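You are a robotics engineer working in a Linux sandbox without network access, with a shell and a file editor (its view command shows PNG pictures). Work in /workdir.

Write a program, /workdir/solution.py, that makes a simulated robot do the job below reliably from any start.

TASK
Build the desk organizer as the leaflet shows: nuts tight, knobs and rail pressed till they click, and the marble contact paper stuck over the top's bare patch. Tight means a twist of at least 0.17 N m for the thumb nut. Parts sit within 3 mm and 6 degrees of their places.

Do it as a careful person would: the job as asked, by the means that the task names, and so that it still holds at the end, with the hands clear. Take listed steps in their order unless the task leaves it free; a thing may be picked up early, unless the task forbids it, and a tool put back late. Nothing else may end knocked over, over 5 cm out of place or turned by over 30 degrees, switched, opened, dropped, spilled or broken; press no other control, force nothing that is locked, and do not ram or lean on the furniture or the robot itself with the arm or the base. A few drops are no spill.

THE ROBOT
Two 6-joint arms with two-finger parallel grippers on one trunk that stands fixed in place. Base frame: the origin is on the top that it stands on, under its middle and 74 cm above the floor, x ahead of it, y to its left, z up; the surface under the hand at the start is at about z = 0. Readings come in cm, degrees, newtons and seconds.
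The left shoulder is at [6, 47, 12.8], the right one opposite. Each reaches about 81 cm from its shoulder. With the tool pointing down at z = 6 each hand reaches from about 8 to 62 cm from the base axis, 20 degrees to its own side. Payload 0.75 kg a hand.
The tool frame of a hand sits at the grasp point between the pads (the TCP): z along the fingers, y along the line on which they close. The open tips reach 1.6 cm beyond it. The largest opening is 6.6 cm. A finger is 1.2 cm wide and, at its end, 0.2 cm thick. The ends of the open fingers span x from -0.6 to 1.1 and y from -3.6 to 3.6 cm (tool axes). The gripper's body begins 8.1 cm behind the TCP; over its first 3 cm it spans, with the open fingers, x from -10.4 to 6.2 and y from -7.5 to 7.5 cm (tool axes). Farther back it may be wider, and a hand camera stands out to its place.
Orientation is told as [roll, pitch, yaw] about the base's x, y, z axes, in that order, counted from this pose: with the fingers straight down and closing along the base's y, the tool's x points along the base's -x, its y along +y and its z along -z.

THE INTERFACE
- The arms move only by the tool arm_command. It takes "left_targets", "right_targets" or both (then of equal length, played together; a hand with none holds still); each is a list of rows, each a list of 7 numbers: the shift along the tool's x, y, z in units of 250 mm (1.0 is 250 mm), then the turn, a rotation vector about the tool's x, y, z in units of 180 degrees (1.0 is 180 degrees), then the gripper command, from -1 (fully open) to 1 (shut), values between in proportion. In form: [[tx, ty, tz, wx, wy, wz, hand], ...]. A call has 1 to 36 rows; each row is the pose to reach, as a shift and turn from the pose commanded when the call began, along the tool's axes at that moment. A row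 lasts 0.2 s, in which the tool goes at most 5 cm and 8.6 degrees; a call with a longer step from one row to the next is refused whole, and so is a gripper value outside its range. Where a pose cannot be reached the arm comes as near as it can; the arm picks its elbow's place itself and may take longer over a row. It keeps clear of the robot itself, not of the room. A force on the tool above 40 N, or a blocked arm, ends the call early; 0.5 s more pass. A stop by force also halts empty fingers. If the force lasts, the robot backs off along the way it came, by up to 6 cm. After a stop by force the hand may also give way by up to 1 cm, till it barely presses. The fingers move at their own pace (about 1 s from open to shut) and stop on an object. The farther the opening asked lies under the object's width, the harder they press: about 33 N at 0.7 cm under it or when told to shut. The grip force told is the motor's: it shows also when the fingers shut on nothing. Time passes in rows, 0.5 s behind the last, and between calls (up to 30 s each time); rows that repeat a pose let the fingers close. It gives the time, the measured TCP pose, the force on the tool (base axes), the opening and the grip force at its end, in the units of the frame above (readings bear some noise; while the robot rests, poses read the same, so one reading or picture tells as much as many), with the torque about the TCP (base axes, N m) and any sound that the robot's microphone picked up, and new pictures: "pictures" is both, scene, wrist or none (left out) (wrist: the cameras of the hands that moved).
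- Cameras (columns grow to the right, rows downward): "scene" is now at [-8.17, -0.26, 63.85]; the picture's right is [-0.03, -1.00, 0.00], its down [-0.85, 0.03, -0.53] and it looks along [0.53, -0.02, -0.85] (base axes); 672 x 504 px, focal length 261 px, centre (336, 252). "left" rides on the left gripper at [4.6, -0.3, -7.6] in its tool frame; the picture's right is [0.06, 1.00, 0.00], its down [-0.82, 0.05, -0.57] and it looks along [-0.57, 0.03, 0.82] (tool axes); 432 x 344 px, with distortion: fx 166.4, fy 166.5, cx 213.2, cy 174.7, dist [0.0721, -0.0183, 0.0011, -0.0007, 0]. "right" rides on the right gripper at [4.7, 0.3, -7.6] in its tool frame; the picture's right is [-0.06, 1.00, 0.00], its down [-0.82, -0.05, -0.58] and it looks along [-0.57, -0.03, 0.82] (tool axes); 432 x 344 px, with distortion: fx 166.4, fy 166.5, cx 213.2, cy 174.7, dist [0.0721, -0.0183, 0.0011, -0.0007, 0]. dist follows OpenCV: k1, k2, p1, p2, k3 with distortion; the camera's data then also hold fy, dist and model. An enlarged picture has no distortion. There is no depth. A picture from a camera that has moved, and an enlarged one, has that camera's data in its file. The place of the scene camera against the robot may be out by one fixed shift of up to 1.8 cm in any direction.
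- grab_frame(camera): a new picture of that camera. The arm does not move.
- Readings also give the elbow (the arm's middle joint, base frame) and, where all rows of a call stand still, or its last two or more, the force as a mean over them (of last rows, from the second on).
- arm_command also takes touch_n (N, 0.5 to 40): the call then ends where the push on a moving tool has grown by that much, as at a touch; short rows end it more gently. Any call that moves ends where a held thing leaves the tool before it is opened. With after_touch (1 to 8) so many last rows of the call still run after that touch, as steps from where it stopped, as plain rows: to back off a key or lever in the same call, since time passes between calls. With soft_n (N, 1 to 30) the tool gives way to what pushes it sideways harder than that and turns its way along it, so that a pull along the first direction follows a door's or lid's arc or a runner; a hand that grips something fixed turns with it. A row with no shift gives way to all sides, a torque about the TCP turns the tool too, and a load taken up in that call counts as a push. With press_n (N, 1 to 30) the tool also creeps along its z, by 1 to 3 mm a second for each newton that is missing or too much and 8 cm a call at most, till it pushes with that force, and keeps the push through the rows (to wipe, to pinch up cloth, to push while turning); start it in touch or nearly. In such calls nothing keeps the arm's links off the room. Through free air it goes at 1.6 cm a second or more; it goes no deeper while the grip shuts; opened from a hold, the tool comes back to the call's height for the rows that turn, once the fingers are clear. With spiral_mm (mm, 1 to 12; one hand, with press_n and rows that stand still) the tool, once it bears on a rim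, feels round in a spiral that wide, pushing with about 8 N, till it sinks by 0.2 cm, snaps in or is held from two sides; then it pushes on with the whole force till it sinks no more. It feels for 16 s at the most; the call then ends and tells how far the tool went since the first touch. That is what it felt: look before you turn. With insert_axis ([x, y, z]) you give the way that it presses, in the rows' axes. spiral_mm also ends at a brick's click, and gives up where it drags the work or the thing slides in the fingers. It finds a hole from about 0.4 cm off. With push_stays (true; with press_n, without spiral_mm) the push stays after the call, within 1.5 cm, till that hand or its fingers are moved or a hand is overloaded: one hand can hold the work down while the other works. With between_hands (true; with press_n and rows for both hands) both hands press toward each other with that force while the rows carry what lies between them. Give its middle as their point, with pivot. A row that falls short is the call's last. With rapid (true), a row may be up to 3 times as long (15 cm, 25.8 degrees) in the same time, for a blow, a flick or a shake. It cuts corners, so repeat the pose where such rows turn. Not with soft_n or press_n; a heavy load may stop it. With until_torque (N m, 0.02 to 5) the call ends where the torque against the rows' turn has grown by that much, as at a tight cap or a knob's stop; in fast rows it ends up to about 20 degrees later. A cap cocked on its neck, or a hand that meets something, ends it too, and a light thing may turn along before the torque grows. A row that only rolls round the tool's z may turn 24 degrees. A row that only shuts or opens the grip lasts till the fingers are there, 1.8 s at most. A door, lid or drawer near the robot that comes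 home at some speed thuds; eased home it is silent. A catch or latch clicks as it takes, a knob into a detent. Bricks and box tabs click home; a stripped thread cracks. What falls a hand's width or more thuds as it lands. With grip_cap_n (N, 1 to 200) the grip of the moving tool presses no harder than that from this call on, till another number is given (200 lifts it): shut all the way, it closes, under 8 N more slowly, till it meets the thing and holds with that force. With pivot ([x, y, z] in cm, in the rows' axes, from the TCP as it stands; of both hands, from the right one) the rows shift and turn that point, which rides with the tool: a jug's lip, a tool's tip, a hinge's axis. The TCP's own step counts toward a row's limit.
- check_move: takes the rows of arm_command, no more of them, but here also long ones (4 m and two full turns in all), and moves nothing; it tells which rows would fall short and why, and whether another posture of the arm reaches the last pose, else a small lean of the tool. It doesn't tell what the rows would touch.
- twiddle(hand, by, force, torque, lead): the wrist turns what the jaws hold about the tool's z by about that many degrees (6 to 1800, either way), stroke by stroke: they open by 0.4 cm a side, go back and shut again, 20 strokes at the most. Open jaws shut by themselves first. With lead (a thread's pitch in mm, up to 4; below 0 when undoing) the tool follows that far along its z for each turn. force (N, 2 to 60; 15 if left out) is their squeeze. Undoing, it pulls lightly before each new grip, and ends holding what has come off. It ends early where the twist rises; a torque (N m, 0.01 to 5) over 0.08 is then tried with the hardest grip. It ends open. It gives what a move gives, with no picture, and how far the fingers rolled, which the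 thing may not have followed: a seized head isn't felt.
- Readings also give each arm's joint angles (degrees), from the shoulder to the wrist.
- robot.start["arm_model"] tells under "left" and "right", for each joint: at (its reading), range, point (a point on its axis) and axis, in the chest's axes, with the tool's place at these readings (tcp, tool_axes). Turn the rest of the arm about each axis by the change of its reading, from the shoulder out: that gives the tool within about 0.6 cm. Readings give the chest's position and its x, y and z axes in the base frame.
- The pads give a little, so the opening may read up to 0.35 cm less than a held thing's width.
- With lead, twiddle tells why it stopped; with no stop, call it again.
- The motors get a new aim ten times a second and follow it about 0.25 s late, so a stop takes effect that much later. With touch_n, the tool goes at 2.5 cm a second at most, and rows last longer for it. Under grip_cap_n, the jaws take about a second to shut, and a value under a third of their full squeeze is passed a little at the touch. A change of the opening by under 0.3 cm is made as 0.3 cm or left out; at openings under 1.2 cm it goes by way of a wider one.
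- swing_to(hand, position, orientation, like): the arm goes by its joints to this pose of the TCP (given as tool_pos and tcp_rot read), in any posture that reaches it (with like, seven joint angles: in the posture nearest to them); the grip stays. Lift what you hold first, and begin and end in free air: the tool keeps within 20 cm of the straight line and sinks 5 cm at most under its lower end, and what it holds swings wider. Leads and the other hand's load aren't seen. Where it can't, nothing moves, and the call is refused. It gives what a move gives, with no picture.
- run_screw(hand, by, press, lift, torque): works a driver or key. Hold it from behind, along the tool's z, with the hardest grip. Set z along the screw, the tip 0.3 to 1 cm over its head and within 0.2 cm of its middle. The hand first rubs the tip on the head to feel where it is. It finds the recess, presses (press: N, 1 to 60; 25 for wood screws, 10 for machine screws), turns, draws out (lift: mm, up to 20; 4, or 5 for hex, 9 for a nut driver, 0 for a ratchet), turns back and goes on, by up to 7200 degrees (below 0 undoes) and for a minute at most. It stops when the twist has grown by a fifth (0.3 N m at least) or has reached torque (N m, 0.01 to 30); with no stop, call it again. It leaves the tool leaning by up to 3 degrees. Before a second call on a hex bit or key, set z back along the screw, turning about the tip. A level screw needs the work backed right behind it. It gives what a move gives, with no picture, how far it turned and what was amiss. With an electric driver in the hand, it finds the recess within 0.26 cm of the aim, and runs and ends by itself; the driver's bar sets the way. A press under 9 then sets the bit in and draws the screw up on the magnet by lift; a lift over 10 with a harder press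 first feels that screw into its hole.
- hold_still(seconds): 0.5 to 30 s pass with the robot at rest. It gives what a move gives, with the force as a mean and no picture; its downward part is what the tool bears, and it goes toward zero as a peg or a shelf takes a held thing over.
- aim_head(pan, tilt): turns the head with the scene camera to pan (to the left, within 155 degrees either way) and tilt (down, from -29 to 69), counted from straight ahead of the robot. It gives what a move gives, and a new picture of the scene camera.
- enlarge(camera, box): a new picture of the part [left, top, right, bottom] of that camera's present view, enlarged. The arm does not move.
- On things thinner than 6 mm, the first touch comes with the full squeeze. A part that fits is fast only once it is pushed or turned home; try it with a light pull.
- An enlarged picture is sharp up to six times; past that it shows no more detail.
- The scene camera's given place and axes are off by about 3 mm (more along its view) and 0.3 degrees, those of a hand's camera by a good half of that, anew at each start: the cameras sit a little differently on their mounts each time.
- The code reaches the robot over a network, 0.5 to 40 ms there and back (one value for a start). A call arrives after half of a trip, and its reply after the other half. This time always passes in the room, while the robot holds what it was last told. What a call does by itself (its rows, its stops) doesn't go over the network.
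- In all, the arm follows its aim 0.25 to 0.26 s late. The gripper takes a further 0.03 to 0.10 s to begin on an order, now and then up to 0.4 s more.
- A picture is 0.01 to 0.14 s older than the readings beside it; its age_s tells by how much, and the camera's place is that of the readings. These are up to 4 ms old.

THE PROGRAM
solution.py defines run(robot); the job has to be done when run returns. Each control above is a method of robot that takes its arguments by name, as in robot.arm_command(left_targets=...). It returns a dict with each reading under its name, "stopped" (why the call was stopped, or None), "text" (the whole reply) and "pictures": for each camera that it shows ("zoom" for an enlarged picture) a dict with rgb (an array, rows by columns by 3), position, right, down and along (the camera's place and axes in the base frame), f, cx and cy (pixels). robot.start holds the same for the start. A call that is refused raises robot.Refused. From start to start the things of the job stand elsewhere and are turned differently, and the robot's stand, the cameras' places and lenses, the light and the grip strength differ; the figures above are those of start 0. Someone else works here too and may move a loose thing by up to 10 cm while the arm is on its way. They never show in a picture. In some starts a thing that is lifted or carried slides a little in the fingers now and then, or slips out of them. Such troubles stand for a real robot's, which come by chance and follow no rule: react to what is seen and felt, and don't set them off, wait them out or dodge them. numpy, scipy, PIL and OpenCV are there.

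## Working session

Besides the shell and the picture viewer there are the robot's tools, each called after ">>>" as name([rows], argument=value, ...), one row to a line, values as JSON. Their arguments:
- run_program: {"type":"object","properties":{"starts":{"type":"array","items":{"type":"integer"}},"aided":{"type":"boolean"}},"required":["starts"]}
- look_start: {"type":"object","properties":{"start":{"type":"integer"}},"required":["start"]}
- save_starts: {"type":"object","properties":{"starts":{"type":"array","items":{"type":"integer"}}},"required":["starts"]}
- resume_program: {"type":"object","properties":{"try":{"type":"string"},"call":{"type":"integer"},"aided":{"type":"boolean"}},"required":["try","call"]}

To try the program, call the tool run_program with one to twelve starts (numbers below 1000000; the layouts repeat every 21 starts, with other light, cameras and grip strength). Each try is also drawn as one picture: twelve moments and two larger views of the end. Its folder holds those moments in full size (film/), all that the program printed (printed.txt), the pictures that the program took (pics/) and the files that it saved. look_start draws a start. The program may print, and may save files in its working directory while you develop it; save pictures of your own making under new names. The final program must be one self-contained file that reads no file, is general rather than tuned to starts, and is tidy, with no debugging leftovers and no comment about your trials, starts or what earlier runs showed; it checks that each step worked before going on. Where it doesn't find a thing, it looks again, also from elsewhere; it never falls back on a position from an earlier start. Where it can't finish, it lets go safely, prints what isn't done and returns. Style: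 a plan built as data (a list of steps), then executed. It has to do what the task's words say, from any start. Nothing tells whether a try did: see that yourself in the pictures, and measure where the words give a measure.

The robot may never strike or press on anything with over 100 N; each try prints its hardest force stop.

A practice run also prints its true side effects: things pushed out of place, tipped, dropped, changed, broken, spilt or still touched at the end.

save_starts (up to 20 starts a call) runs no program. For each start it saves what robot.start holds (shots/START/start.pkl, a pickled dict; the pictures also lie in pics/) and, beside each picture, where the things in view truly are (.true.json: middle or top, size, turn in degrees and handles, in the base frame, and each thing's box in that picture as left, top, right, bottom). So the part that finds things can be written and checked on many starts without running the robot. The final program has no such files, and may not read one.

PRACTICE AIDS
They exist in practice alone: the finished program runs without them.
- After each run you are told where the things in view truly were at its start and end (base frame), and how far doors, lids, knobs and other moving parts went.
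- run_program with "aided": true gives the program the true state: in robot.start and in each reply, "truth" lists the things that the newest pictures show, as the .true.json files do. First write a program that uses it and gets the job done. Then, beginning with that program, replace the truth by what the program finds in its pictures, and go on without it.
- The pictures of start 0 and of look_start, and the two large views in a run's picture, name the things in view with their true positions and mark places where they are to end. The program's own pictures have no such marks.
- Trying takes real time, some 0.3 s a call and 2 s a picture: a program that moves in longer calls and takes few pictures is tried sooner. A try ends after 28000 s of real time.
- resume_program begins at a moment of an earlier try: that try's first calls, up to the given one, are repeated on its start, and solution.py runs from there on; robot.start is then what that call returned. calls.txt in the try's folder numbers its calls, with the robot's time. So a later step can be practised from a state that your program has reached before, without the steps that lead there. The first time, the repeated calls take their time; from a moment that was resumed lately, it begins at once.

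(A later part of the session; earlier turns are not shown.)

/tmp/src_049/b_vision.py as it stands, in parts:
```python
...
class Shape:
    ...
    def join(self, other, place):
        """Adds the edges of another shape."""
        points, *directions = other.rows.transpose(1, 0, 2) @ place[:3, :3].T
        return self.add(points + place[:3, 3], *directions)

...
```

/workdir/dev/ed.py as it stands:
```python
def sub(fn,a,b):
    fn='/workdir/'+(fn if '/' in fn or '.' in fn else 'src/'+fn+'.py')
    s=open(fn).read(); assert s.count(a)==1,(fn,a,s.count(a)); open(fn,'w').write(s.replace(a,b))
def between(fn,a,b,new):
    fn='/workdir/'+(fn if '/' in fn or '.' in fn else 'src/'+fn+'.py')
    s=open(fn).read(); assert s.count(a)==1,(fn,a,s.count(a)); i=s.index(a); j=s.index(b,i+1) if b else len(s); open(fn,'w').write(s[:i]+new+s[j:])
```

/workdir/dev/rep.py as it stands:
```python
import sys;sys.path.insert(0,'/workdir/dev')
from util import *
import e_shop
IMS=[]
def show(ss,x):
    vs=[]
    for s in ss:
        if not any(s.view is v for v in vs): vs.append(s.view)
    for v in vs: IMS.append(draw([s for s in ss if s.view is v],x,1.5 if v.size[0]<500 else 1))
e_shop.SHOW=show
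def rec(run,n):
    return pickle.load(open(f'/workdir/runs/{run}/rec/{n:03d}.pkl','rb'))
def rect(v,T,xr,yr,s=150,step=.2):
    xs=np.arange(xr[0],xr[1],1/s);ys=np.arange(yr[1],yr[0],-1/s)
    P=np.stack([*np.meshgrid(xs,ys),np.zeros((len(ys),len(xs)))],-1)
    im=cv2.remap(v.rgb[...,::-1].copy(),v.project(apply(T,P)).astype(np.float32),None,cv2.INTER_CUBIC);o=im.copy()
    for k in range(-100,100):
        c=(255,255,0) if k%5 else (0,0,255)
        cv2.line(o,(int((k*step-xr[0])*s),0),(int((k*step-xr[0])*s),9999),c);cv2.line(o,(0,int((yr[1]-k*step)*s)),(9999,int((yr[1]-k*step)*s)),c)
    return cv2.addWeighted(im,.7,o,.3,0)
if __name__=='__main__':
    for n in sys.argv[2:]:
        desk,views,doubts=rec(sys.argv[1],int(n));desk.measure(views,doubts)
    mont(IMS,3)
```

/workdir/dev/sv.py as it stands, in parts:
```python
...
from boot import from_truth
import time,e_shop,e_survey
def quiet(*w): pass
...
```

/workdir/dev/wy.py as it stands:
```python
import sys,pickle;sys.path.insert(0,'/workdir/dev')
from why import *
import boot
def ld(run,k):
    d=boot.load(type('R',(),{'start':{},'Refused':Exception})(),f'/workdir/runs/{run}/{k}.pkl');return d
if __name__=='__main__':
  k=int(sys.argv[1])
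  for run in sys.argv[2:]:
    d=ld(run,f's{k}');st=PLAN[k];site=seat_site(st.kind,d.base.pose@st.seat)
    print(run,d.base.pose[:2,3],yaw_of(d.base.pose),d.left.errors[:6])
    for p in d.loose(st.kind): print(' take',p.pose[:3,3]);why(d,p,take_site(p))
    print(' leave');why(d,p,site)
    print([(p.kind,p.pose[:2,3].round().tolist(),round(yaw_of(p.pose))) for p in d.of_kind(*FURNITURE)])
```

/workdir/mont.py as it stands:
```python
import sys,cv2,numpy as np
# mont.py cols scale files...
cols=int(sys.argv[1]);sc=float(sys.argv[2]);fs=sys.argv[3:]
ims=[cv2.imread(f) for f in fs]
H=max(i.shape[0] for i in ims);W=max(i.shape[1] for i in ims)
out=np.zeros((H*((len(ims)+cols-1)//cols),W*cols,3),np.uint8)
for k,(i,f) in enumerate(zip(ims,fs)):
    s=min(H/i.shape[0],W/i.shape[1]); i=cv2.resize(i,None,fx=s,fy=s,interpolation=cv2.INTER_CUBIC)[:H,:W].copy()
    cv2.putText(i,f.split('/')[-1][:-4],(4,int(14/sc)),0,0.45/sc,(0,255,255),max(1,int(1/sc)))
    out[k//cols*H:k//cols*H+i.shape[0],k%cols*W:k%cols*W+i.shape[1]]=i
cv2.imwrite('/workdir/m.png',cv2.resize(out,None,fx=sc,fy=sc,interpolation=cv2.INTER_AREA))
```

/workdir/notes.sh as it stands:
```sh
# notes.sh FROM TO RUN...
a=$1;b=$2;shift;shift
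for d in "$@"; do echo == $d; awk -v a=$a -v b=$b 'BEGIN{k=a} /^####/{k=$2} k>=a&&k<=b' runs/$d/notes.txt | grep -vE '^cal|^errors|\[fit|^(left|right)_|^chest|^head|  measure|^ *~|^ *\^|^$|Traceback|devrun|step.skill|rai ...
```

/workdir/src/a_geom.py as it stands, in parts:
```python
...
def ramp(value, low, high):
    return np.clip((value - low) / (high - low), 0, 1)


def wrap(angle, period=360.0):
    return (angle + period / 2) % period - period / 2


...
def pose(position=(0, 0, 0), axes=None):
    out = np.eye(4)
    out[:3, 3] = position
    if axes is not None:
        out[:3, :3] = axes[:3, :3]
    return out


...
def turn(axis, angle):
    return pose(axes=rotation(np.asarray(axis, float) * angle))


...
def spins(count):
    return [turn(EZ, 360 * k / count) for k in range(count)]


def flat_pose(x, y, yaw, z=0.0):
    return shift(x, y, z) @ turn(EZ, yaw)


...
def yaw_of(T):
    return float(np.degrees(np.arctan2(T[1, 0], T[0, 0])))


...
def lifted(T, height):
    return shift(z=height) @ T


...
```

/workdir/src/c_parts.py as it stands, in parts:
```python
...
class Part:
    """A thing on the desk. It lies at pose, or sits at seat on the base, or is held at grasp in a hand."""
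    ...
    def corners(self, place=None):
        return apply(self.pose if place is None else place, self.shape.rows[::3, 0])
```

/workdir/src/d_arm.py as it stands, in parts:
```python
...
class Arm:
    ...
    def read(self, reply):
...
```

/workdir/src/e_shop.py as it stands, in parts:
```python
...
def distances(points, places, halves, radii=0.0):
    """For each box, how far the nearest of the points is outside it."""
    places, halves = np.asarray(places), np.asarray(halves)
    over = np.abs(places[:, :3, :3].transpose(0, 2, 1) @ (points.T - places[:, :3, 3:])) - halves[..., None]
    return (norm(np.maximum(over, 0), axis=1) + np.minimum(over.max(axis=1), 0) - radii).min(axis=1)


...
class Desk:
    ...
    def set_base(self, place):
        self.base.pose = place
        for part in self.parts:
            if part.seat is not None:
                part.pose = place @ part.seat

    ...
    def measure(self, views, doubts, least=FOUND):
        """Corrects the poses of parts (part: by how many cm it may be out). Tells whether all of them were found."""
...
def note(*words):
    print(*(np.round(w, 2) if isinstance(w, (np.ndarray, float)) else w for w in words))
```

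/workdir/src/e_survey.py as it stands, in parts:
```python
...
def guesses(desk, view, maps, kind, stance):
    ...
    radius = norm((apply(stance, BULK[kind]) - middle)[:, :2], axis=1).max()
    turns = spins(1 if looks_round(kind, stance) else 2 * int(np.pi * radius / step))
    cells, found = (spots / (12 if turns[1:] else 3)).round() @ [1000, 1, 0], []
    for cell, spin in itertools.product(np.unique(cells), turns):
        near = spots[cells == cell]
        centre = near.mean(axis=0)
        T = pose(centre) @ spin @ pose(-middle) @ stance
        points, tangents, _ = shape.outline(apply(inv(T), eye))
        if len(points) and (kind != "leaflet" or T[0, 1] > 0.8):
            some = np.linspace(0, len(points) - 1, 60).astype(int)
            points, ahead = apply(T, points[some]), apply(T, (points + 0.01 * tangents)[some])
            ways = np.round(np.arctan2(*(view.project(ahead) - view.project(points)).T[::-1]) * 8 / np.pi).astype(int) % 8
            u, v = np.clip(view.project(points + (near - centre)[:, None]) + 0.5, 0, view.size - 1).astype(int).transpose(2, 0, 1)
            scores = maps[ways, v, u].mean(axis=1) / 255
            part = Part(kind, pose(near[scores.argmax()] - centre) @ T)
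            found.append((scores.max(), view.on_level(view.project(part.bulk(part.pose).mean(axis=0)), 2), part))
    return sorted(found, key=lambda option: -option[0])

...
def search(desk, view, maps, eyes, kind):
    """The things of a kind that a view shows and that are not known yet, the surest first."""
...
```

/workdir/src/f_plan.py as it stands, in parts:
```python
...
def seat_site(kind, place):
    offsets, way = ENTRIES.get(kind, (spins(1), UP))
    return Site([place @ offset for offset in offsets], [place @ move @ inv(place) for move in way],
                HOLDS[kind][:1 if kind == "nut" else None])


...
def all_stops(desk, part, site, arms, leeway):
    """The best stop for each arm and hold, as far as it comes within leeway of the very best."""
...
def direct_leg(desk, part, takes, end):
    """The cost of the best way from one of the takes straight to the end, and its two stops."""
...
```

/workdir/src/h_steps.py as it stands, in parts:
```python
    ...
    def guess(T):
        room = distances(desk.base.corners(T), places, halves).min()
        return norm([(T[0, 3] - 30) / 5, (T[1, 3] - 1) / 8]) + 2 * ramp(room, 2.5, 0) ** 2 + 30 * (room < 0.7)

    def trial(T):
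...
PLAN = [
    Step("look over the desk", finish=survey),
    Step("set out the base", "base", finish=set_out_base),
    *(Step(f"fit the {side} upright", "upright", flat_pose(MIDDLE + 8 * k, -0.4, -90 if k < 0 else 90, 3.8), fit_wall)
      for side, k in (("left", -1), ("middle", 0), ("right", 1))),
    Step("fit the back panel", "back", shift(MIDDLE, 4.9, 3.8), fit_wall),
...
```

```bash
cd /workdir; grep -H "tried bag" runs/05[2]*/notes.txt runs/049*/notes.txt | sed 's/runs\///;s/\/notes.txt://;s/np.float64//g' | cut -c1-170; grep -n -B12 "tried bag" runs/052_start18/notes.txt | cut -c1-140 | tail -14
```

```text
052_start0  tried bag 0.69 [47.11 70.85  2.  ] [('bag', 0.93), ('bag', 0.93)]
052_start1  tried bag 0.56 [45.37 67.36  2.  ] [('bag', 0.95), ('bag', 0.95)]
052_start10  tried bag 0.64 [48.87 67.3   2.  ] [('bag', 0.95), ('bag', 0.95)]
052_start15  tried bag 0.56 [40.07 63.85  2.  ] [('bag', 0.96), ('bag', 0.96)]
052_start16  tried bag 0.63 [38.26 67.31  2.  ] [('bag', 0.79), ('bag', 0.79)]
052_start16  tried bag 0.45 [ 38.26 -70.86   2.  ] [('bag', 0.78), ('bag', 0.79), ('bag', 0.41), ('bag', 0.41)]
052_start16  tried bag 0.43 [38.26 58.46  2.  ] [('bag', 0.72), ('bag', 0.72)]
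052_start16  tried bag 0.42 [38.26 74.4   2.  ] [('bag', 0.74), ('bag', 0.65), ('bag', 0.49), ('bag', 0.48)]
052_start16  tried bag 0.41 [36.48 76.17  2.  ] [('bag', 0.74), ('bag', 0.69), ('bag', 0.48), ('bag', 0.44)]
052_start16  tried bag 0.41 [ 54.2  -70.86   2.  ] [('bag', 0.45), ('bag', 0.44), ('bag', 0.6), ('bag', 0.64)]
052_start17  tried bag 0.73 [47.08 67.28  2.  ] [('bag', 0.95), ('bag', 0.95)]
052_start18  tried bag 0.66 [48.88 67.31  2.  ] [('bag', 0.72), ('bag', 0.72)]
052_start18  tried bag 0.48 [ 43.57 -70.86   2.  ] [('bag', 0.75), ('bag', 0.74), ('bag', 0.44), ('bag', 0.41), ('bag', 0.48)]
052_start18  tried bag 0.46 [ 47.11 -69.08   2.  ] [('bag', 0.39), ('bag', 0.43), ('bag', 0.38)]
052_start18  tried bag 0.46 [ 38.25 -70.86   2.  ] [('bag', 0.51), ('bag', 0.71), ('bag', 0.34), ('bag', 0.39), ('bag', 0.41), ('bag', 0.42)]
052_start18  tried bag 0.46 [48.88 74.4   2.  ] [('bag', 0.43), ('bag', 0.43)]
052_start18  tried bag 0.45 [ 34.71 -70.86   2.  ] [('bag', 0.8), ('bag', 0.8), ('bag', 0.45), ('bag', 0.38)]
052_start2  tried bag 0.74 [43.53 67.27  2.  ] [('bag', 0.93), ('bag', 0.94)]
052_start3  tried bag 0.74 [47.12 62.02  2.  ] [('bag', 0.88), ('bag', 0.88)]
052_start4  tried bag 0.68 [47.11 56.68  2.  ] [('bag', 0.95), ('bag', 0.95)]
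052_start5  tried bag 0.7 [48.89 58.47  2.  ] [('bag', 0.96), ('bag', 0.96)]
052_start9  tried bag 0.68 [47.07 70.81  2.  ] [('bag', 0.87), ('bag', 0.87)]
049_start11  tried bag 0.63 [48.91 69.13  2.  ] [('bag', 0.96), ('bag', 0.96)]
049_start12  tried bag 0.67 [47.09 70.83  2.  ] [('bag', 0.84), ('bag', 0.88)]
049_start13  tried bag 0.75 [47.09 69.06  2.  ] [('bag', 0.87), ('bag', 0.87)]
049_start14  tried bag 0.68 [48.86 63.75  2.  ] [('bag', 0.8), ('bag', 0.8)]
049_start14  tried bag 0.56 [66.57  3.54  2.  ] [('bag', 0.3), ('bag', 0.3), ('bag', 0.3), ('bag', 0.29), ('bag', 0.29)]
049_start14  tried bag 0.54 [66.57 -7.08  2.  ] [('bag', 0.28), ('bag', 0.39), ('bag', 0.28), ('bag', 0.23), ('bag', 0.22), ('bag', 0.29)]
049_start14  tried bag 0.48 [ 78.97 -35.42   2.  ] [('bag', 0.1), ('bag', 0.11)]
049_start14  tried bag 0.47 [64.8 -0.   2. ] [('bag', 0.33), ('bag', 0.33), ('bag', 0.31), ('bag', 0.26), ('bag', 0.24), ('bag', 0.27)]
049_start14  tried bag 0.46 [ 71.88 -42.5    2.  ] [('bag', 0.27), ('bag', 0.27)]
049_start19  tried bag 0.8 [47.06 69.03  2.  ] [('bag', 0.93), ('bag', 0.93)]
049_start2  tried bag 0.75 [43.53 67.26  2.  ] [('bag', 0.94), ('bag', 0.94)]
049_start3  tried bag 0.74 [47.12 62.02  2.  ] [('bag', 0.92), ('bag', 0.92)]
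049_start4  tried bag 0.68 [47.1  56.68  2.  ] [('bag', 0.94), ('bag', 0.93)]
049_start5  tried bag 0.7 [48.89 58.47  2.  ] [('bag', 0.95), ('bag', 0.95)]
049_start6  tried bag 0.65 [48.85 61.97  2.  ] [('bag', 0.97), ('bag', 0.97)]
049_start7  tried bag 0.64 [41.78 63.76  2.  ] [('bag', 0.97), ('bag', 0.96)]
049_start8  tried bag 0.75 [47.08 70.82  2.  ] [('bag', 0.9), ('bag', 0.88)]
59-  [fit 26 call 26]
60-  measure bag 0.43 [150] [-0.45  1.69  0.01 -0.   -0.    2.66]
61-  [fit 27 call 26]
62-  measure bag 0.43 [158] [-0.47 -1.52  0.01 -0.   -0.    2.66]
63:  tried bag 0.46 [48.88 74.4   2.  ] [('bag', 0.43), ('bag', 0.43)]
64-  [fit 28 call 27]
65-  measure bag 0.8 [125] [-0.06  0.52 -0.01 -0.    0.    5.67]
66-  [fit 29 call 27]
67-  measure bag 0.8 [123] [ 1.47  0.54 -0.   -0.    0.    5.74]
68-  [fit 30 call 27]
69-  measure bag 0.45 [102] [ 2.07 -0.49  0.   -0.    0.    4.69]
70-  [fit 31 call 27]
71-  measure bag 0.38 [141] [ 2.14 -0.16 -0.    0.    0.    3.17]
72:  tried bag 0.45 [ 34.71 -70.86   2.  ] [('bag', 0.8), ('bag', 0.8), ('bag', 0.45), ('bag', 0.38)]
```

View /workdir/shots/18/pics/000_scene.png

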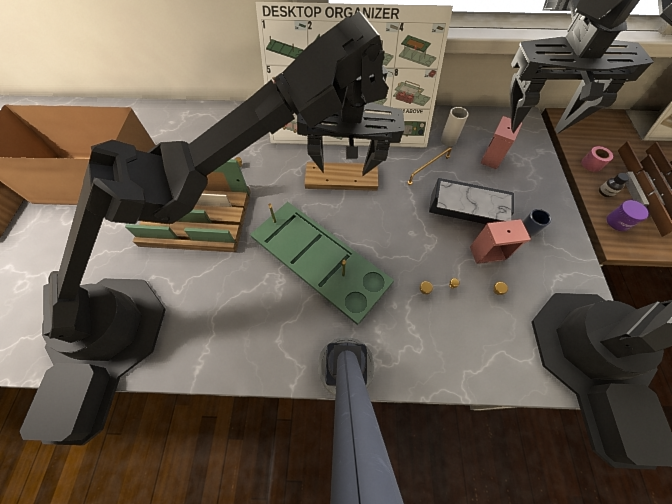

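```bash
cd /workdir/dev; cat > /tmp/e.py <<'E'
from ed import *
sub('e_survey','''        if len(points) and (kind != "leaflet" or T[0, 1] > 0.8):
''','''        # The leaflet faces the robot, and the brown box to the robot's right is the next table.
        if len(points) and (kind != "leaflet" or T[0, 1] > 0.8) and (kind != "bag" or T[1, 3] > 0):
''')
E
python3 - < /tmp/e.py; grep "^trial" ../runs/052_start16/notes.txt | cut -c1-150
cat > /tmp/t16.py <<'E'
import sys;sys.path.insert(0,'/workdir/dev')
from wy import *
import inspect as I,h_steps
src=I.getsource(h_steps.best_base_pose).split('    options = [')[0]+'    return guess,trial\n'
ns=dict(vars(h_steps));ns['note']=lambda *w:print(w[1],round(w[2]),w[3].round().astype(int),round(w[3].sum()),flush=True);exec(src,ns)
d=ld('052_start16','s1');guess,trial=ns['best_base_pose'](d)
print([(p.kind,p.pose[:2,3].round().tolist(),round(yaw_of(p.pose))) for p in d.parts])
for yaw in map(int,sys.argv[1:]):
  for y in range(-16,13,4):
    ok=[x for x in range(14,36) if guess(flat_pose(x,y,yaw))<20]
    if ok: trial(flat_pose(ok[-1],y,yaw))
E
cd /tmp; (python3 t16.py -120 -105 -90 -75 > /tmp/o1.txt 2>&1 &) ; python3 t16.py -60 -45 -30 -15 0 > /tmp/o2.txt 2>&1; sleep 20; cat o1.txt; tail -n +2 o2.txt
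```

```text
trial [22.54  0.48] 86.36 [ 0.38  0.4   0.71  1.01  2.97  1.03  1.38  0.05 25.   25.    0.03]
trial [24.  1.] -90.0 [ 1.22 25.    1.34 25.    1.51  0.23  1.48  0.09 25.    1.06  0.04]
trial [22. -3.] -75.0 [25.   25.   25.    1.69  1.43  0.27  2.56  0.08  2.46  0.98  0.03]
trial [21. -4.] -60.0 [25.    0.42  3.76  0.73  1.55  0.32  1.98  0.05  0.72  1.1   0.03]
trial [30.  1.] -45.0 [0.39 0.4  0.96 0.74 1.37 0.24 1.57 0.06 0.95 1.03 0.03]
[('base', [23.0, 0.0], 86), ('leaflet', [47.0, 5.0], -87), ('rack', [41.0, 35.0], -86), ('upright', [26.0, 40.0], -86), ('upright', [27.0, 28.0], -87), ('upright', [31.0, 35.0], -87), ('back', [36.0, 35.0], -86), ('top', [41.0, 35.0], -85), ('bag', [33.0, 61.0], -87), ('block', [35.0, 2.0], -90), ('drawer', [43.0, -41.0], 155), ('drawer', [38.0, -15.0], -38), ('stand', [27.0, -31.0], -75), ('paper', [26.0, -31.0], -75), ('short cup', [11.0, -8.0], 0), ('tall cup', [0.0, -13.0], 0), ('rail', [40.0, 12.0], 90), ('nut', [44.0, -31.0], 0), ('nut', [19.0, -46.0], 0), ('knob', [35.0, -27.0], 0), ('knob', [18.0, -21.0], 0)]
[ 18. -16.] -120 [25 25  5  3  2  1 25  3 25  2  2] 117
[ 18. -12.] -120 [25 25  4 25  2  0  3  1 25  2  1] 113
[18. -8.] -120 [25 25  2 25  2  0  2  1 25  2  0] 108
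[18. -4.] -120 [ 1 25  1  5  2  0  3  0 25  1  0] 63
[18.  0.] -120 [ 0 25  1  2  1  0  2  0 25  2  0] 59
[20.  4.] -120 [ 0  1  1  1  1  0  2  0 25  1  0] 33
[ 17. -16.] -105 [25  1 25  1  3  2 25  1 25  1  1] 109
[ 18. -12.] -105 [25 25 25  2  2  1 25  1 25  1  1] 132
[19. -8.] -105 [25 25  5 25  2  1  3  0 25  1  0] 112
[21. -4.] -105 [25 25  1 25  2  0  2  0 25  1  0] 106
[21.  0.] -105 [ 1 25  1  4  2  0  2  0 25  1  0] 60
[23.  4.] -105 [ 0 25  1  1  1  0  2  0 25  1  0] 57
[19.  8.] -105 [0 1 1 1 2 0 2 0 4 1 0] 12
[ 15. -16.] -90 [25  0  3  0  8 25 25  0  3  1  1] 92
[ 15. -12.] -90 [25  1 25  1  2  1 25  0  2  1  0] 84
[15. -8.] -90 [25 25 25  3  1  0 25  0  1  1  0] 107
[25. -4.] -90 [ 2  2  4  4  2  0  2  0 25  1  0] 42
[22. -4.] -60 [25  0  3  1  2  0  2  0  1  1  0] 35
[19.  0.] -60 [25 25 25  2  2  0  1  0  1  1  0] 82
[18.  4.] -60 [25 25 25  3  2  0  1  0  1  1  0] 83
[18.  8.] -60 [25 25  5 25  2  0  1  0  1  1  0] 85
[18. 12.] -60 [ 2 25  1 25  1  0  1  0  1  1  0] 59
[15.  8.] -45 [25 25 25  5  2  0  2  0  0  1  0] 85
[15. 12.] -45 [25 25 25 25  2  0  2  0  1  1  0] 106
[ 33. -16.] -30 [ 0 25  1 25  3  2 25  0  2  1  1] 85
[ 26. -12.] -30 [0 0 1 1 2 1 3 0 1 1 0] 11
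[14. 12.] -30 [25 25 25  2  2  0  1  0  1  1  0] 83
[ 23. -12.] -15 [0 0 1 2 2 1 2 0 1 7 0] 17
[15. 12.] -15 [25  0 25  1  2  1  1  0  1  1  0] 58
```

```bash
cd /workdir/dev; cat > /tmp/e.py <<'E'
from ed import *
between('h_steps','    def guess(T):','def set_out_base','''    def trouble(T):
        room = distances(desk.base.corners(T), places, halves).min()
        return (4 + norm([(T[0, 3] - 30) / 10, (T[1, 3] - 1) / 16]) + abs(yaw_of(T) + 90) / 20 + ramp(room, 2.5, 0) ** 2
                + 999 * (room < 0.7))

    def job_costs(T):
        model.parts = [*furniture, model.base, roof]
        model.set_base(T)
        for step in PLAN:
            if step.bring in (fit_drawer, fit_knob):
                stops = all_stops(model, Part(step.kind, lifted(T, 99)), seat_site(step.kind, T @ step.seat), desk.arms, 0.0)
                yield stops[0].cost / 2 if stops else 25
        for step, part, takes in jobs:
            model.parts = [*furniture, model.base] + [roof] * (step.kind not in PANELS)
            # The base creeps while the walls go in, and there is little room to spare for the top.
            creeps = [flat_pose(k, 1.2, -1.5 * k) for k in (-1, 1)] if step.kind == "top" else spins(1)
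            cost = max(direct_leg(model, part, takes, seat_site(step.kind, T @ creep @ step.seat))[0] for creep in creeps)
            yield min(cost, 9 if step.kind == "rail" else 25)

    poses = itertools.starmap(flat_pose, itertools.product(range(17, 35), range(-14, 11), range(-105, -14, 15)))
    options = [(20 * (abs(wrap(yaw_of(desk.base.pose) + 70)) > 45), desk.base.pose),
               *sorted(((trouble(T), T) for T in poses), key=lambda option: option[0])]
    best = (300, desk.base.pose)
    for tries in range(200):
        if best[0] < max(min(15 + tries, 32), options[0][0]):
            break
        cost, T = options[0]
        for cost in itertools.accumulate(job_costs(T), initial=cost):
            if cost > best[0]:
                break
        else:
            best = (cost, T)
        note('trial', T[:2, 3], yaw_of(T), np.array([cost]))
        options = [(cost, other) for cost, other in options if norm((other - T)[:2, 3]) > 2.5 or other[:2, 0] @ T[:2, 0] < 0.99]
    return best[1]


''')
E
cat ed.py; python3 - < /tmp/e.py; grep -n "def set_out_base" -B4 ../src/h_steps.py; python3 fake.py 16 1 | cut -c1-2500
cd /workdir; grep -H "^leg rail" runs/049*/notes.txt runs/052*/notes.txt | sed 's/runs\///;s/\/notes.txt://;s/  */ /g' | cut -c1-150
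```

```text
def sub(fn,a,b):
    fn='/workdir/'+(fn if '/' in fn or '.' in fn else 'src/'+fn+'.py')
    s=open(fn).read(); assert s.count(a)==1,(fn,a,s.count(a)); open(fn,'w').write(s.replace(a,b))
def between(fn,a,b,new):
    fn='/workdir/'+(fn if '/' in fn or '.' in fn else 'src/'+fn+'.py')
    s=open(fn).read(); assert s.count(a)==1,(fn,a,s.count(a)); i=s.index(a); j=s.index(b,i+1) if b else len(s); open(fn,'w').write(s[:i]+new+s[j:])
71-        options = [(cost, other) for cost, other in options if norm((other - T)[:2, 3]) > 2.5 or other[:2, 0] @ T[:2, 0] < 0.99]
72-    return best[1]
73-
74-
75:def set_out_base(desk, kind, _seat):
16 <21,0,86:78> <23,1,-90:87> <22,-2,-90:83> <22,4,-90:85> <20,1,-90:82> <23,-5,-90:80> <20,-4,-90:80> <19,4,-90:64> <24,6,-90:22> [29s] topL8 PARK:rail topL4 nut*R4 [8s] nut*R9 draw*R5 [13s] draw*R11 drawL7 (L7) [8s] knob*R9 knobL6 [8s] sim 1025 cpu 91
1 <23,4,-12:52> <30,4,-90:15> baseR4 PARK:knob nut*R4 nut*R5 draw*R5 [8s] draw*R5 knobL4 sim 943 cpu 40
049_start11leg rail True left 5.64 2.24 [ 56.24 27.38 99. -31.31 29.02 42.42] [ 39.84 40.36 95.38 68.3 108.29 -46.84] []
049_start11leg rail True right 5.83 2.24 [ 52.36 35.65 83.4 30.13 40.26 -66.29] [ 53.95 59.96 53.34 90.2 90.97 -20.76] []
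049_start12leg rail True right 0.86 0.44 [ 45.91 22.41 100.47 -8.78 83.98 -26.45] [ 49.62 41.32 53.74 27.45 62.74 135.52] []
049_start13leg rail True right 0.53 0.44 [ 45.31 40.84 67.52 17.19 42.73 -24.09] [ 55.25 29.18 74.8 23.58 50.51 -37.97] []
049_start14leg rail True left 0.14 0.11 [42.39 31.22 81.05 -0.56 51.96 6.07] [ 54.14 36.33 58.67 11.16 72.26 -39.9 ] []
049_start4leg rail True left 2.76 1.8 [ 36.78 54.91 47.7 39.68 51.73 -68.06] [ 79.8 7.45 115.93 -56.55 26.95 74.7 ] []
049_start5leg rail False right 14.3 4.0 [ 30.72 43.34 64.48 0.03 76.46 -139.79] [ 83. -0.23 135.9 3.67 45.04 -91.68] []
049_start6leg rail True right 0.66 0.44 [ 90.16 11.93 118.17 -5.3 79.24 -8.87] [59.78 41.23 54.87 29.56 77.29 99.22] []
049_start7leg rail True right 0.36 0.0 [ 79.02 4.72 121.29 0.08 53.29 -70.09] [ 59.99 43.57 44.75 0.57 91.24 -24.42] []
052_start0leg rail True right 0.57 0.44 [41.75 34.79 78.33 8.02 35.94 -8.81] [ 52.88 35.95 62.8 30.72 62.85 -61.56] []
052_start1leg rail True left 0.05 0.0 [ 27.69 34.4 74.44 -0.24 72.04 -53.35] [57.81 24.55 77.89 0.35 78.31 0.62] []
052_start15leg rail True left 0.16 0.11 [47.72 31. 82.02 -9.96 58.51 36.05] [ 57.87 32.55 66.08 8.67 72.75 -36.48] []
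052_start17leg rail True left 0.09 0.0 [ 71.6 -1.06 128.53 -1.83 51.81 73.76] [59.48 29.76 69.15 -1.62 80.4 0.09] []
052_start18leg rail True right 1.32 0.91 [ 43. 35. 74.72 -16.9 72.76 -80.21] [ 54.5 35.96 59.91 10.81 75.98 131.66] []
052_start2leg rail True left 0.81 0.11 [ 58.97 -12.51 142.86 -7.49 60.63 -21.21] [ 62.47 39.79 53.17 -7.64 97.46 -30.47] []
052_start2leg rail True left 1.09 0.11 [ 53.49 -21.84 150.5 11.02 35.87 -38.63] [ 55.73 19.96 86.1 9.6 59.4 -40.53] []
052_start2leg rail True left 0.76 0.0 [ 41.91 -16.7 144.79 -0.7 48.99 137.99] [ 59.41 28.5 71.16 -0.28 77.65 -33.11] []
052_start2leg rail True left 2.62 0.44 [ 63.81 1.12 132.23 -10.49 72.53 164.83] [ 51.57 14.12 99. 26.14 43.59 -55.95] []
052_start2leg rail True left 2.42 1.24 [ 36.1 -16.26 151.14 43.81 28.51 -83.63] [ 54.94 19.61 90.68 23.62 44.79 -50.43] []
052_start2leg rail True left 0.5 0.0 [ 35.04 0.06 127. -0.7 50.01 -48.92] [ 59.41 28.5 71.18 -0.28 77.63 -33.12] []
052_start4leg rail True left 2.76 1.8 [ 36.82 54.9 47.69 39.61 51.67 -67.86] [ 78.83 5.47 118.64 -56.96 25.29 74.13] []
052_start5leg rail False right 13.38 2.0 [ 38.1 49.25 53.92 -10.29 71.34 140.42] [ 80.24 13.9 116.56 -0.94 41.39 78.84] []
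052_start5leg rail True left 4.41 1.11 [ 87.27 45.02 62.52 -14.35 69.96 95.18] [ 39.79 52.6 69.61 80.01 110.35 146.88] []
052_start9leg rail True left 0.05 0.0 [37.6 32.46 77.64 -0.63 67.71 35.8 ] [ 60.92 23.82 79.11 -0.38 75.27 -43.37] []
```

```bash
cd /workdir; ls runs/053_start10/snap; ls runs/052_start10/film | tail -4; ls runs/052_start10/pics | tail -30 | tr '\n' ' '; python3 - <<'E'
import cv2,numpy as np,glob
a=cv2.imread(sorted(glob.glob('runs/053_start10/snap/*.png'))[-1])
fs=sorted(glob.glob('runs/052_start10/pics/*zoom*.png'))
print(len(fs))
E
grep -n "enlarge" runs/052_start10/log.txt | sed -n '/^29[0-9]\|^3[0-2][0-9]/p' | cut -c1-90
```

```text
013_row.pkl
013_row.png
014_row.pkl
014_row.png
015_row.pkl
015_row.png
08_619s.png
09_694s.png
10_812s.png
11_845s.png
560_zoom.json 560_zoom.png 561_zoom.json 561_zoom.png 564_zoom.json 564_zoom.png 565_zoom.json 565_zoom.png 569_zoom.json 569_zoom.png 570_zoom.json 570_zoom.png 573_zoom.json 573_zoom.png 574_zoom.json 574_zoom.png 577_zoom.json 577_zoom.png 578_zoom.json 578_zoom.png 581_zoom.json 581_zoom.png 582_zoom.json 582_zoom.png 584_zoom.json 584_zoom.png 585_scene.json 585_scene.png 586_scene.json 586_scene.png 305
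291:291 t405.1 enlarge {'camera': 'left', 'box': [91, 0, 350, 206]}  
292:292 t405.1 enlarge {'camera': 'left', 'box': [0, 148, 151, 268]}  
295:295 t416.7 enlarge {'camera': 'left', 'box': [103, 0, 349, 195]}  
296:296 t416.7 enlarge {'camera': 'left', 'box': [129, 0, 432, 241]}  
299:299 t427.1 enlarge {'camera': 'left', 'box': [92, 0, 319, 181]}  
300:300 t427.1 enlarge {'camera': 'left', 'box': [0, 126, 200, 285]}  
303:303 t437.2 enlarge {'camera': 'right', 'box': [87, 0, 322, 187]}  
304:304 t437.2 enlarge {'camera': 'right', 'box': [0, 0, 62, 49]}  
307:307 t447.1 enlarge {'camera': 'right', 'box': [156, 56, 281, 156]}  
308:308 t447.1 enlarge {'camera': 'right', 'box': [0, 243, 127, 344]}  
311:311 t457.6 enlarge {'camera': 'right', 'box': [104, 0, 330, 180]}  
312:312 t457.6 enlarge {'camera': 'right', 'box': [0, 0, 89, 71]}  
315:315 t465.9 enlarge {'camera': 'right', 'box': [140, 40, 288, 158]}  
316:316 t465.9 enlarge {'camera': 'right', 'box': [0, 0, 432, 344]}  
318:318 t469.6 enlarge {'camera': 'scene', 'box': [237, 199, 438, 350]}  
320:320 t469.6 enlarge {'camera': 'scene', 'box': [261, 216, 415, 331]}  
321:321 t469.6 enlarge {'camera': 'scene', 'box': [362, 141, 546, 279]}  
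322:322 t469.6 enlarge {'camera': 'scene', 'box': [274, 294, 370, 366]}  
323:323 t469.6 enlarge {'camera': 'scene', 'box': [404, 268, 500, 340]}  
324:324 t469.6 enlarge {'camera': 'scene', 'box': [265, 183, 387, 274]}  
325:325 t469.6 enlarge {'camera': 'scene', 'box': [0, 0, 224, 168]}  
326:326 t469.6 enlarge {'camera': 'scene', 'box': [224, 0, 448, 168]}  
327:327 t469.6 enlarge {'camera': 'scene', 'box': [448, 0, 672, 168]}  
328:328 t469.6 enlarge {'camera': 'scene', 'box': [0, 168, 224, 336]}  
329:329 t469.6 enlarge {'camera': 'scene', 'box': [224, 168, 448, 336]}  
```

```bash
cd /workdir; python3 mont.py 2 1 runs/053_start10/snap/015_row.png runs/052_start10/pics/328_zoom.png runs/052_start10/pics/296_zoom.png runs/052_start10/pics/300_zoom.png
```

```text
[ WARN:0@0.015] global loadsave.cpp:275 findDecoder imread_('runs/052_start10/pics/328_zoom.png'): can't open/read file: check file path/integrity
[ WARN:0@0.015] global loadsave.cpp:275 findDecoder imread_('runs/052_start10/pics/296_zoom.png'): can't open/read file: check file path/integrity
Traceback (most recent call last):
  File "/workdir/mont.py", line 5, in <module>
    H=max(i.shape[0] for i in ims);W=max(i.shape[1] for i in ims)
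  File "/workdir/mont.py", line 5, in <genexpr>
    H=max(i.shape[0] for i in ims);W=max(i.shape[1] for i in ims)
          ^^^^^^^
AttributeError: 'NoneType' object has no attribute 'shape'
```

View /workdir/m.png

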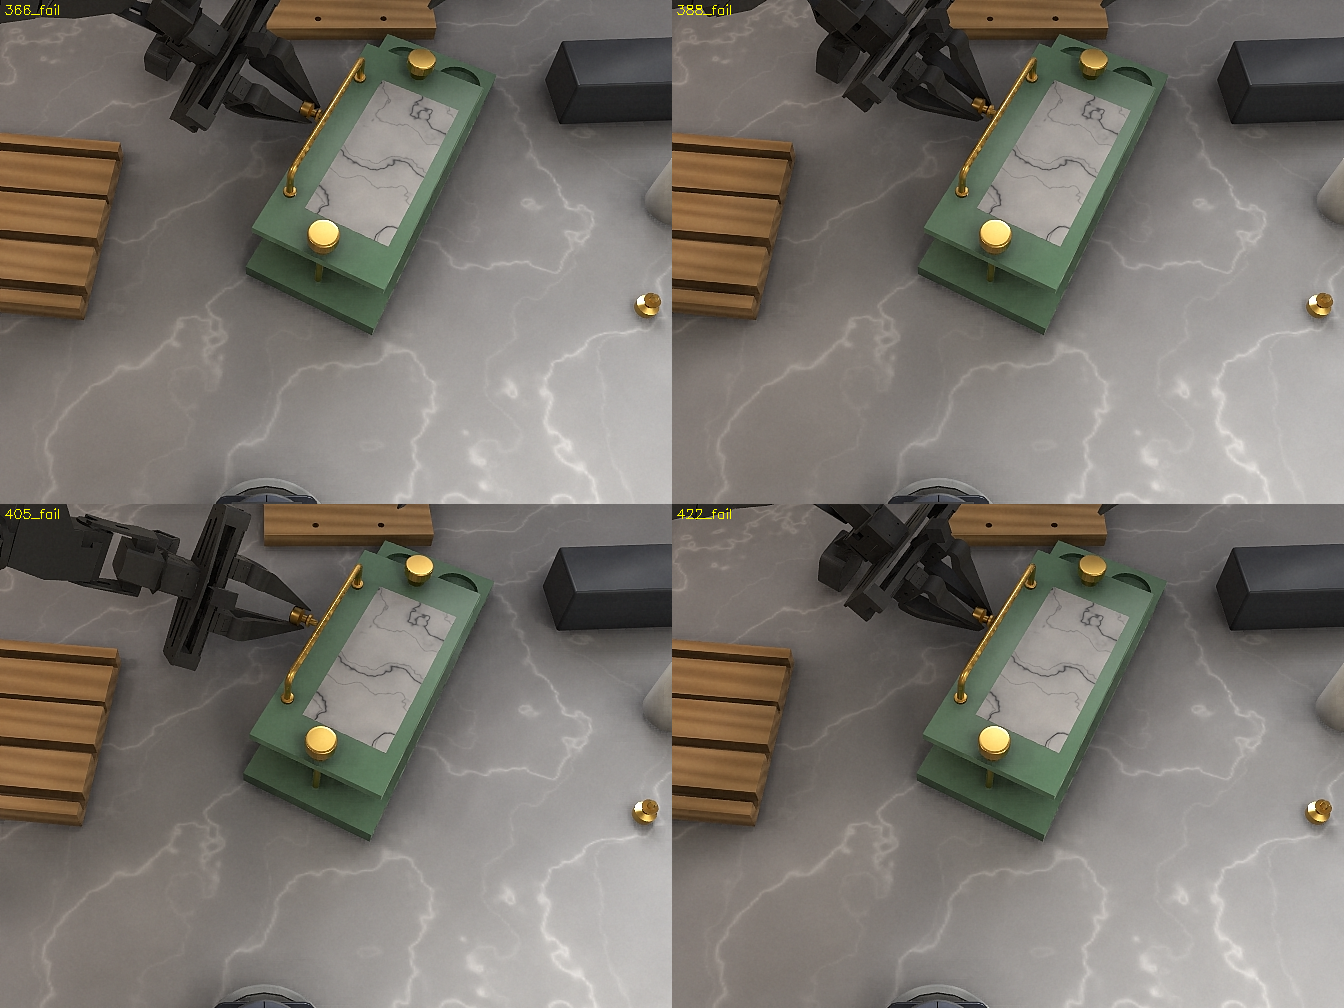

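```bash
cd /workdir; sed -n '1070,1076p' runs/049_start14/log.txt | cut -c1-75; grep -n "####" runs/049_start14/notes.txt | tail -4| cut -c1-90; sh notes.sh 12 13 052_start15 | grep -v "lined\|seen" | head -40; cat runs/052_start15/printed.txt | cut -c1-200
```

```text
1070 t1334.5 enlarge {'camera': 'scene', 'box': [423, 130, 519, 202]}  
1071 t1336.2 arm_command {'right_targets': 5}  right joints allow a turn ab
1072 t1337.1 arm_command {'right_targets': 2}  right joints allow a turn ab
1073 t1338.4 arm_command {'right_targets': 2}  right joints allow a turn ab
1074 t1339.8 arm_command {'right_targets': 4}  right joints allow a turn ab
1075 t1345.6 arm_command {'right_targets': 27} stopped in row 25 (right han
1076 t1345.6 enlarge {'camera': 'scene', 'box': [241, 180, 470, 351]}  
850:#### 11 press the rail in call 929 t 1137.9 real 2377 cpu 102
910:#### 12 slide the left drawer in call 983 t 1203.1 real 2477 cpu 106
973:#### 13 slide the right drawer in call 1045 t 1302.8 real 2614 cpu 118
1069:#### 14 press the left knob in call 1136 t 1423.8 real 2805 cpu 130
== 052_start15
#### 12 slide the left drawer in call 821 t 1085.3 real 1914 cpu 172
leg drawer False right 5.46 .0 [80.8 -16.14 132.25 4.01 61.73 50.77] [78.77 3.76 110.33 4.01 63.75 141.49] []
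 gripped drawer 4.64 [-.02 -.04 -.18 -.3 -.71 .55]
leg drawer True right 2.1 .0 [117.7 23.95 137.65 -87.79 88.06 -105.29] [75.49 35.15 69.07 4.01 73.65 -10.1] []
 gripped drawer .84 [.01 .05 .06 .26 -.08 -.22]
 sits drawer [.09 3.91 .49] .98
reach drawer left 2.45 [85.98 12.84 119.95 -62.75 34.63 142.5] []
reach drawer left 5.97 [88.68 18.8 119.04 -76.19 43.72 158.27] []
 sits drawer [.03 -.1 .4] .94
 TRUE drawer [-7.4 -.13 4.] yaw 0 tilt 90 [1.6, 6.3]
 TRUE drawer [45.44 9.49 4.9] yaw -38 tilt 0 [.0, 9.7]
#### 13 slide the right drawer in call 888 t 1191.6 real 2049 cpu 187
leg drawer True right 4.27 .44 [38.01 23.48 139.72 -69.38 93.24 -103.27] [69.59 6.81 120.18 25.75 23.77 -33.57] []
 gripped drawer .0 [-.01 .06 -.07 .06 .25 .11]
 self.part, self.stop = fetch(desk, kind, site)
 pick(desk, part, take)
d_arm.Trouble: the fingers missed the drawer
 TRUE drawer [-7.4 -.13 4.] yaw 0 tilt 90 [1.6, 6.3]
 TRUE drawer [47.03 10.32 4.9] yaw -40 tilt 0 [.0, 9.7]
gone {'drawer'}
 tried drawer .77 [38.89 -56.17 2.] [('drawer', .88), ('drawer', .84), ('drawer', .43), ('drawer', .55), ('drawer', .4)]
 tried drawer .58 [41.14 -56.38 2.] [('drawer', .49), ('drawer', .46), ('drawer', .49), ('drawer', .24), ('drawer', .44)]
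 tried drawer .57 [35.69 -53.04 2.] [('drawer', .53), ('drawer', .5), ('drawer', .47), ('drawer', .5), ('drawer', .27), ('drawer', .23)]
 tried drawer .52 [33.54 -52.15 2.] [('drawer', .4), ('drawer', .44), ('drawer', .43)]
 tried drawer .48 [43.37 -64.57 2.] [('drawer', .33), ('drawer', .33), ('drawer', .33), ('drawer', .32), ('drawer', .41), ('drawer', .25)]
 tried drawer .47 [44.23 -59.26 2.] [('drawer', .48), ('drawer', .19), ('drawer', .26), ('drawer', .5), ('drawer', .27), ('drawer', .22)]
leg drawer True right 4.55 .44 [33.68 23.91 138.45 108.79 -95.69 75.78] [69.6 6.81 120.18 25.74 23.77 -33.55] []
 gripped drawer .0 [-.09 .05 .15 .36 .05 .38]
 self.part, self.stop = fetch(desk, kind, site)
 pick(desk, part, take)
d_arm.Trouble: the fingers missed the drawer
 TRUE drawer [-7.4 -.13 4.] yaw 0 tilt 90 [1.6, 6.3]
 TRUE drawer [48.71 11.15 4.9] yaw -42 tilt 0 [.0, 9.7]
gone {'drawer'}
 tried drawer .73 [39.63 -57.66 2.] [('drawer', .88), ('drawer', .81), ('drawer', .39), ('drawer', .43)]
leg drawer False right 5.26 .0 [-13.71 -2.09 117.91 3.92 62.28 -56.98] [78.77 3.76 110.33 4.01 63.75 141.49] []
 gripped drawer 4.64 [-.01 .09 .14 -.21 .13 -.01]
 desk.travel(stop.arm, path[-1], opening, rest=1)
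 arm.play(path, np.interp(rooms, [1.5, 4.5], [8, 24]), rest)
lay the top on FAILED the left arm does not reach that far call 297
lay the top on FAILED the left arm does not reach that far call 332
slide the right drawer in FAILED the fingers missed the drawer call 898
slide the right drawer in FAILED the fingers missed the drawer call 928
slide the right drawer in FAILED the right arm was stopped: stopped in row 1 (right hand): the held thing left the tool; the commanded pose is  call 954
saved end call 1209 t 1627.2
real 2823 cpu 269
```

```bash
cd /tmp; cat > /tmp/fd.py <<'E'
import sys,re,glob;sys.path.insert(0,'/workdir/dev')
from rep import *
e_shop.note=lambda *a:None
e_shop.SHOW=lambda *a:None
for run in sys.argv[1:]:
    L=open(f'/workdir/runs/{run}/notes.txt').read().splitlines()
    out=[]
    for i,l in enumerate(L):
        if 'gripped drawer' in l:
            n=[int(re.search(r'fit (\d+)',m).group(1)) for m in L[:i] if '[fit' in m][-1]
            d,v,db=rec(run,n);p=list(db)[0];P=p.pose.copy();r=[]
            for T in (P,P@turn(EZ,180)):
                p.pose=T;d.measure(v,db);r.append(f'{p.support:.2f}/{p.count}')
            out.append(' '.join(r)+' w'+l.split()[2])
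    print(run,' | '.join(out))
E
python3 fd.py 052_start15 052_start0 052_start1 052_start4 052_start9 052_start17 052_start5 2>&1 | cut -c1-250; cd /workdir; sh notes.sh 6 6 052_start15 | head -30;  sh notes.sh 5 5 052_start3 | head -60
```

```text
052_start15 0.97/235 0.88/281 w4.64 | 0.97/456 0.71/368 w0.84 | 0.75/201 0.97/160 w0.0 | 0.80/216 0.97/170 w0.0 | 0.90/282 0.84/325 w4.64 | 0.89/280 0.82/323 w4.64 | 0.97/376 0.69/335 w0.84
052_start0 0.95/394 0.80/350 w4.65 | 0.95/345 0.47/421 w4.65 | 0.99/418 0.58/409 w0.85 | 0.92/404 0.77/348 w4.65 | 0.96/321 0.70/219 w0.85
052_start1 0.94/406 0.70/365 w4.65 | 0.98/487 0.74/419 w0.85 | 0.90/237 0.60/226 w4.62 | 0.96/405 0.84/337 w0.85
052_start4 0.95/440 0.86/471 w0.28 | 0.93/411 0.80/361 w4.65 | 0.97/450 0.84/377 w0.84
052_start9 0.96/340 0.70/384 w4.64 | 0.95/301 0.60/347 w4.64 | 0.95/481 0.82/401 w0.84 | 0.89/277 0.65/325 w4.64 | 0.88/410 0.80/347 w0.84
052_start17 0.92/327 0.66/369 w4.65 | 0.97/397 0.69/406 w0.84 | 0.94/277 0.84/258 w4.65 | 0.94/451 0.73/368 w0.84
052_start5 0.87/193 0.84/176 w0.29 | 0.97/408 0.65/427 w0.29
== 052_start15
#### 6 lay the top on call 281 t 382.2 real 945 cpu 127
leg top True left 5.64 1.19 [20.43 -1.84 122.73 45.12 50.88 -89.01] [42.5 63.7 43.21 79.31 98.51 -26.12] []
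 gripped top .73 [.09 -.02 .03 -.07 .07 .05]
 seen [.01 -.32 2.48 8.41 -.3 3.18]
 job.line_up(shift(z=2.1) @ turn(EX, 8), .05, .3)
 self.arm.move(T, speed=5)
 raise OutOfReach(f"the {self.name} arm does not reach that far")
d_arm.OutOfReach: the left arm does not reach that far
 TRUE top [-3.4 -.4 9.5] yaw 3 tilt 9 [8.1, 10.9]
park top [21.41 52.39] [9.5 27.]
leg top True left 6.7 1.19 [99.66 -34. 152.25 -43.89 54.06 84.06] [42.5 63.68 43.24 -100.69 -92.16 153.87] []
 gripped top .73 [-.14 .05 -.11 .49 -.82 -.25]
 seen [.31 -.55 2.83 8.3 -.84 4.79]
 job.line_up(shift(z=2.1) @ turn(EX, 8), .05, .3)
 self.arm.move(T, speed=5)
 raise OutOfReach(f"the {self.name} arm does not reach that far")
d_arm.OutOfReach: the left arm does not reach that far
 TRUE top [-3.1 -.6 9.8] yaw 5 tilt 9 [8.3, 11.3]
park top [21.18 52.11] [9.5 27.]
leg top True left 20.63 1.19 [99.66 -34. 152.25 -43.89 54.06 84.06] [42.5 63.69 43.23 79.32 98.51 -26.14] []
 gripped top .73 [.02 -.03 .11 -.2 .03 -.1]
 seen [-.26 -.01 2.9 9.01 -.41 .53]
 lined [.03 -.03 .06 -.26 -.03 -.24]
 seen [-. -.06 2.12 7.8 -.03 -.27]
 lined [.06 -.03 -.12 .04 .1 -.35]
 seen [.02 .04 .84 9.11 .08 .04]
 studs [array([.02, .03, .86]), array([.02, .05, .83])]
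 sits top [.11 .01 .18] .99
 TRUE top [-3.4 .1 7.] yaw 0 tilt 0 [6.6, 7.4]
== 052_start3
#### 5 fit the back panel call 206 t 280.2 real 672 cpu 75
leg back True left 1.43 .0 [49.35 -2.48 126.74 .81 54.57 -56.57] [54.08 34.19 71.17 -.42 73.31 147.36] []
 gripped back .3 [-.01 .03 .13 .02 .25 -.11]
 seen [-.24 .76 2.96 -17.74 2.81 .28]
 lined [-.05 -. -.08 -.29 .15 .2]
 seen [-.3 .62 1.49 -18.08 4.31 .75]
 lined [.05 .09 -.13 -.1 .51 .23]
 lined [.06 .02 .13 .01 .54 .13]
 way dipped [-.42 -.14 -.19]
 way (-.45, .3, -.5, 18, 4) [-.42 -.05 -.44]
 way (-.45, .3, -.5, 18, 4) [-.42 -.04 -.43]
 way (-.45, .15, -.6, 1, 4) [-.64 -.04 -.79]
 way (.55, 0, -.5, 0, 4) [.36 .02 -.39]
 way (.55, 0, -.8, 0, 3.0) [.52 .01 -.59]
 way (.3, 0, -1.2000000000000002, 0, 2.0) [.42 -.05 -.82]
 way (.1, 0, -1.35, 0, 2.0) [.4 -.07 -.73]
 way (.1, 0, -1.1, 0, 2.0) [.12 -. -.82]
 seen [.32 .02 .31 .21 -2.29 -.12]
 down [.42 .01 .65] [.43 .05 -.02]
 TRUE back [-3.13 4.81 4.2] yaw -180 tilt 2 [1.0, 7.3]
 seen [-.17 .66 2.62 -18.63 1.86 .9]
 lined [-.12 -. -.3 -.2 .47 .08]
 seen [-.41 .51 1.17 -17.48 4.02 .23]
 lined [.02 -.06 -.03 .49 -.16 .17]
 lined [-.02 -.01 .05 .3 .06 .16]
 way dipped [-.47 -.16 -.19]
 way (-.45, .45, -.5, 18, 4) [-.33 -.01 -.45]
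 way (-.45, .45, -.5, 18, 4) [-.32 . -.45]
 way (-.45, .15, -.6, 1, 4) [-.41 -.01 -.83]
 way (.8500000000000001, 0, -.5, 0, 4) [.8 .07 -.43]
 way (.8500000000000001, 0, -.8, 0, 3.0) [.94 .1 -.66]
 way (.3, 0, -1.2000000000000002, 0, 2.0) [.63 .01 -.77]
 way (.1, 0, -1.35, 0, 2.0) [.55 -.06 -.71]
 way (.1, 0, -1.1, 0, 2.0) [.32 .04 -.73]
 seen [.48 .07 .33 .71 -2.4 -.01]
 down [.59 .1 .69] [.61 .11 -.02]
 TRUE back [-3.03 4.91 4.2] yaw -180 tilt 3 [1.0, 7.4]
 arm.move(lifted(arm.tool, 1.5), job.tool(tipped(-.45, inset, 1.0, WALL_LEAN, dip)), rest=1, speed=4)
 raise OutOfReach(f"the {self.name} arm does not reach that far")
d_arm.OutOfReach: the left arm does not reach that far
 TRUE back [-3.03 4.91 4.2] yaw -180 tilt 3 [1.0, 7.4]
park back [21.64 52.8] [8. 27.]
leg back True left .75 .0 [78.67 -24.89 149.92 -.4 53.71 -40.75] [54.44 35.3 69.18 -.42 74.2 -32.27] []
 self.part, self.stop = fetch(desk, kind, site)
 pick(desk, part, take)
d_arm.Trouble: the back is not where it was
 TRUE back [-28.55 -20.92 .2] yaw -26 tilt 90 [.0, .4]
leg back True left 2.41 .0 [33.99 -7.68 132.73 .17 55.57 -70.9] [54.44 35.3 69.19 -.42 74.19 -32.28] []
 self.part, self.stop = fetch(desk, kind, site)
 pick(desk, part, take)
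d_arm.Trouble: the back is not where it was
 TRUE back [-28.55 -20.92 .2] yaw -26 tilt 90 [.0, .4]
leg back True left 2.22 .0 [48.46 -2.83 127.41 -.68 54.75 124.18] [54.44 35.29 69.19 -.42 74.19 -32.29] []
 gripped back .0 [. .01 .04 -.07 .09 .44]
 self.part, self.stop = fetch(desk, kind, site)
 pick(desk, part, take)
d_arm.Trouble: the fingers missed the back
 TRUE back [-28.55 -20.92 .2] yaw -26 tilt 90 [.0, .4]
leg back True left 2.94 .11 [21.75 -9.92 136.44 17.75 52.74 -93.56] [50.78 27.11 84.54 10.37 55.44 -40.94] []
```

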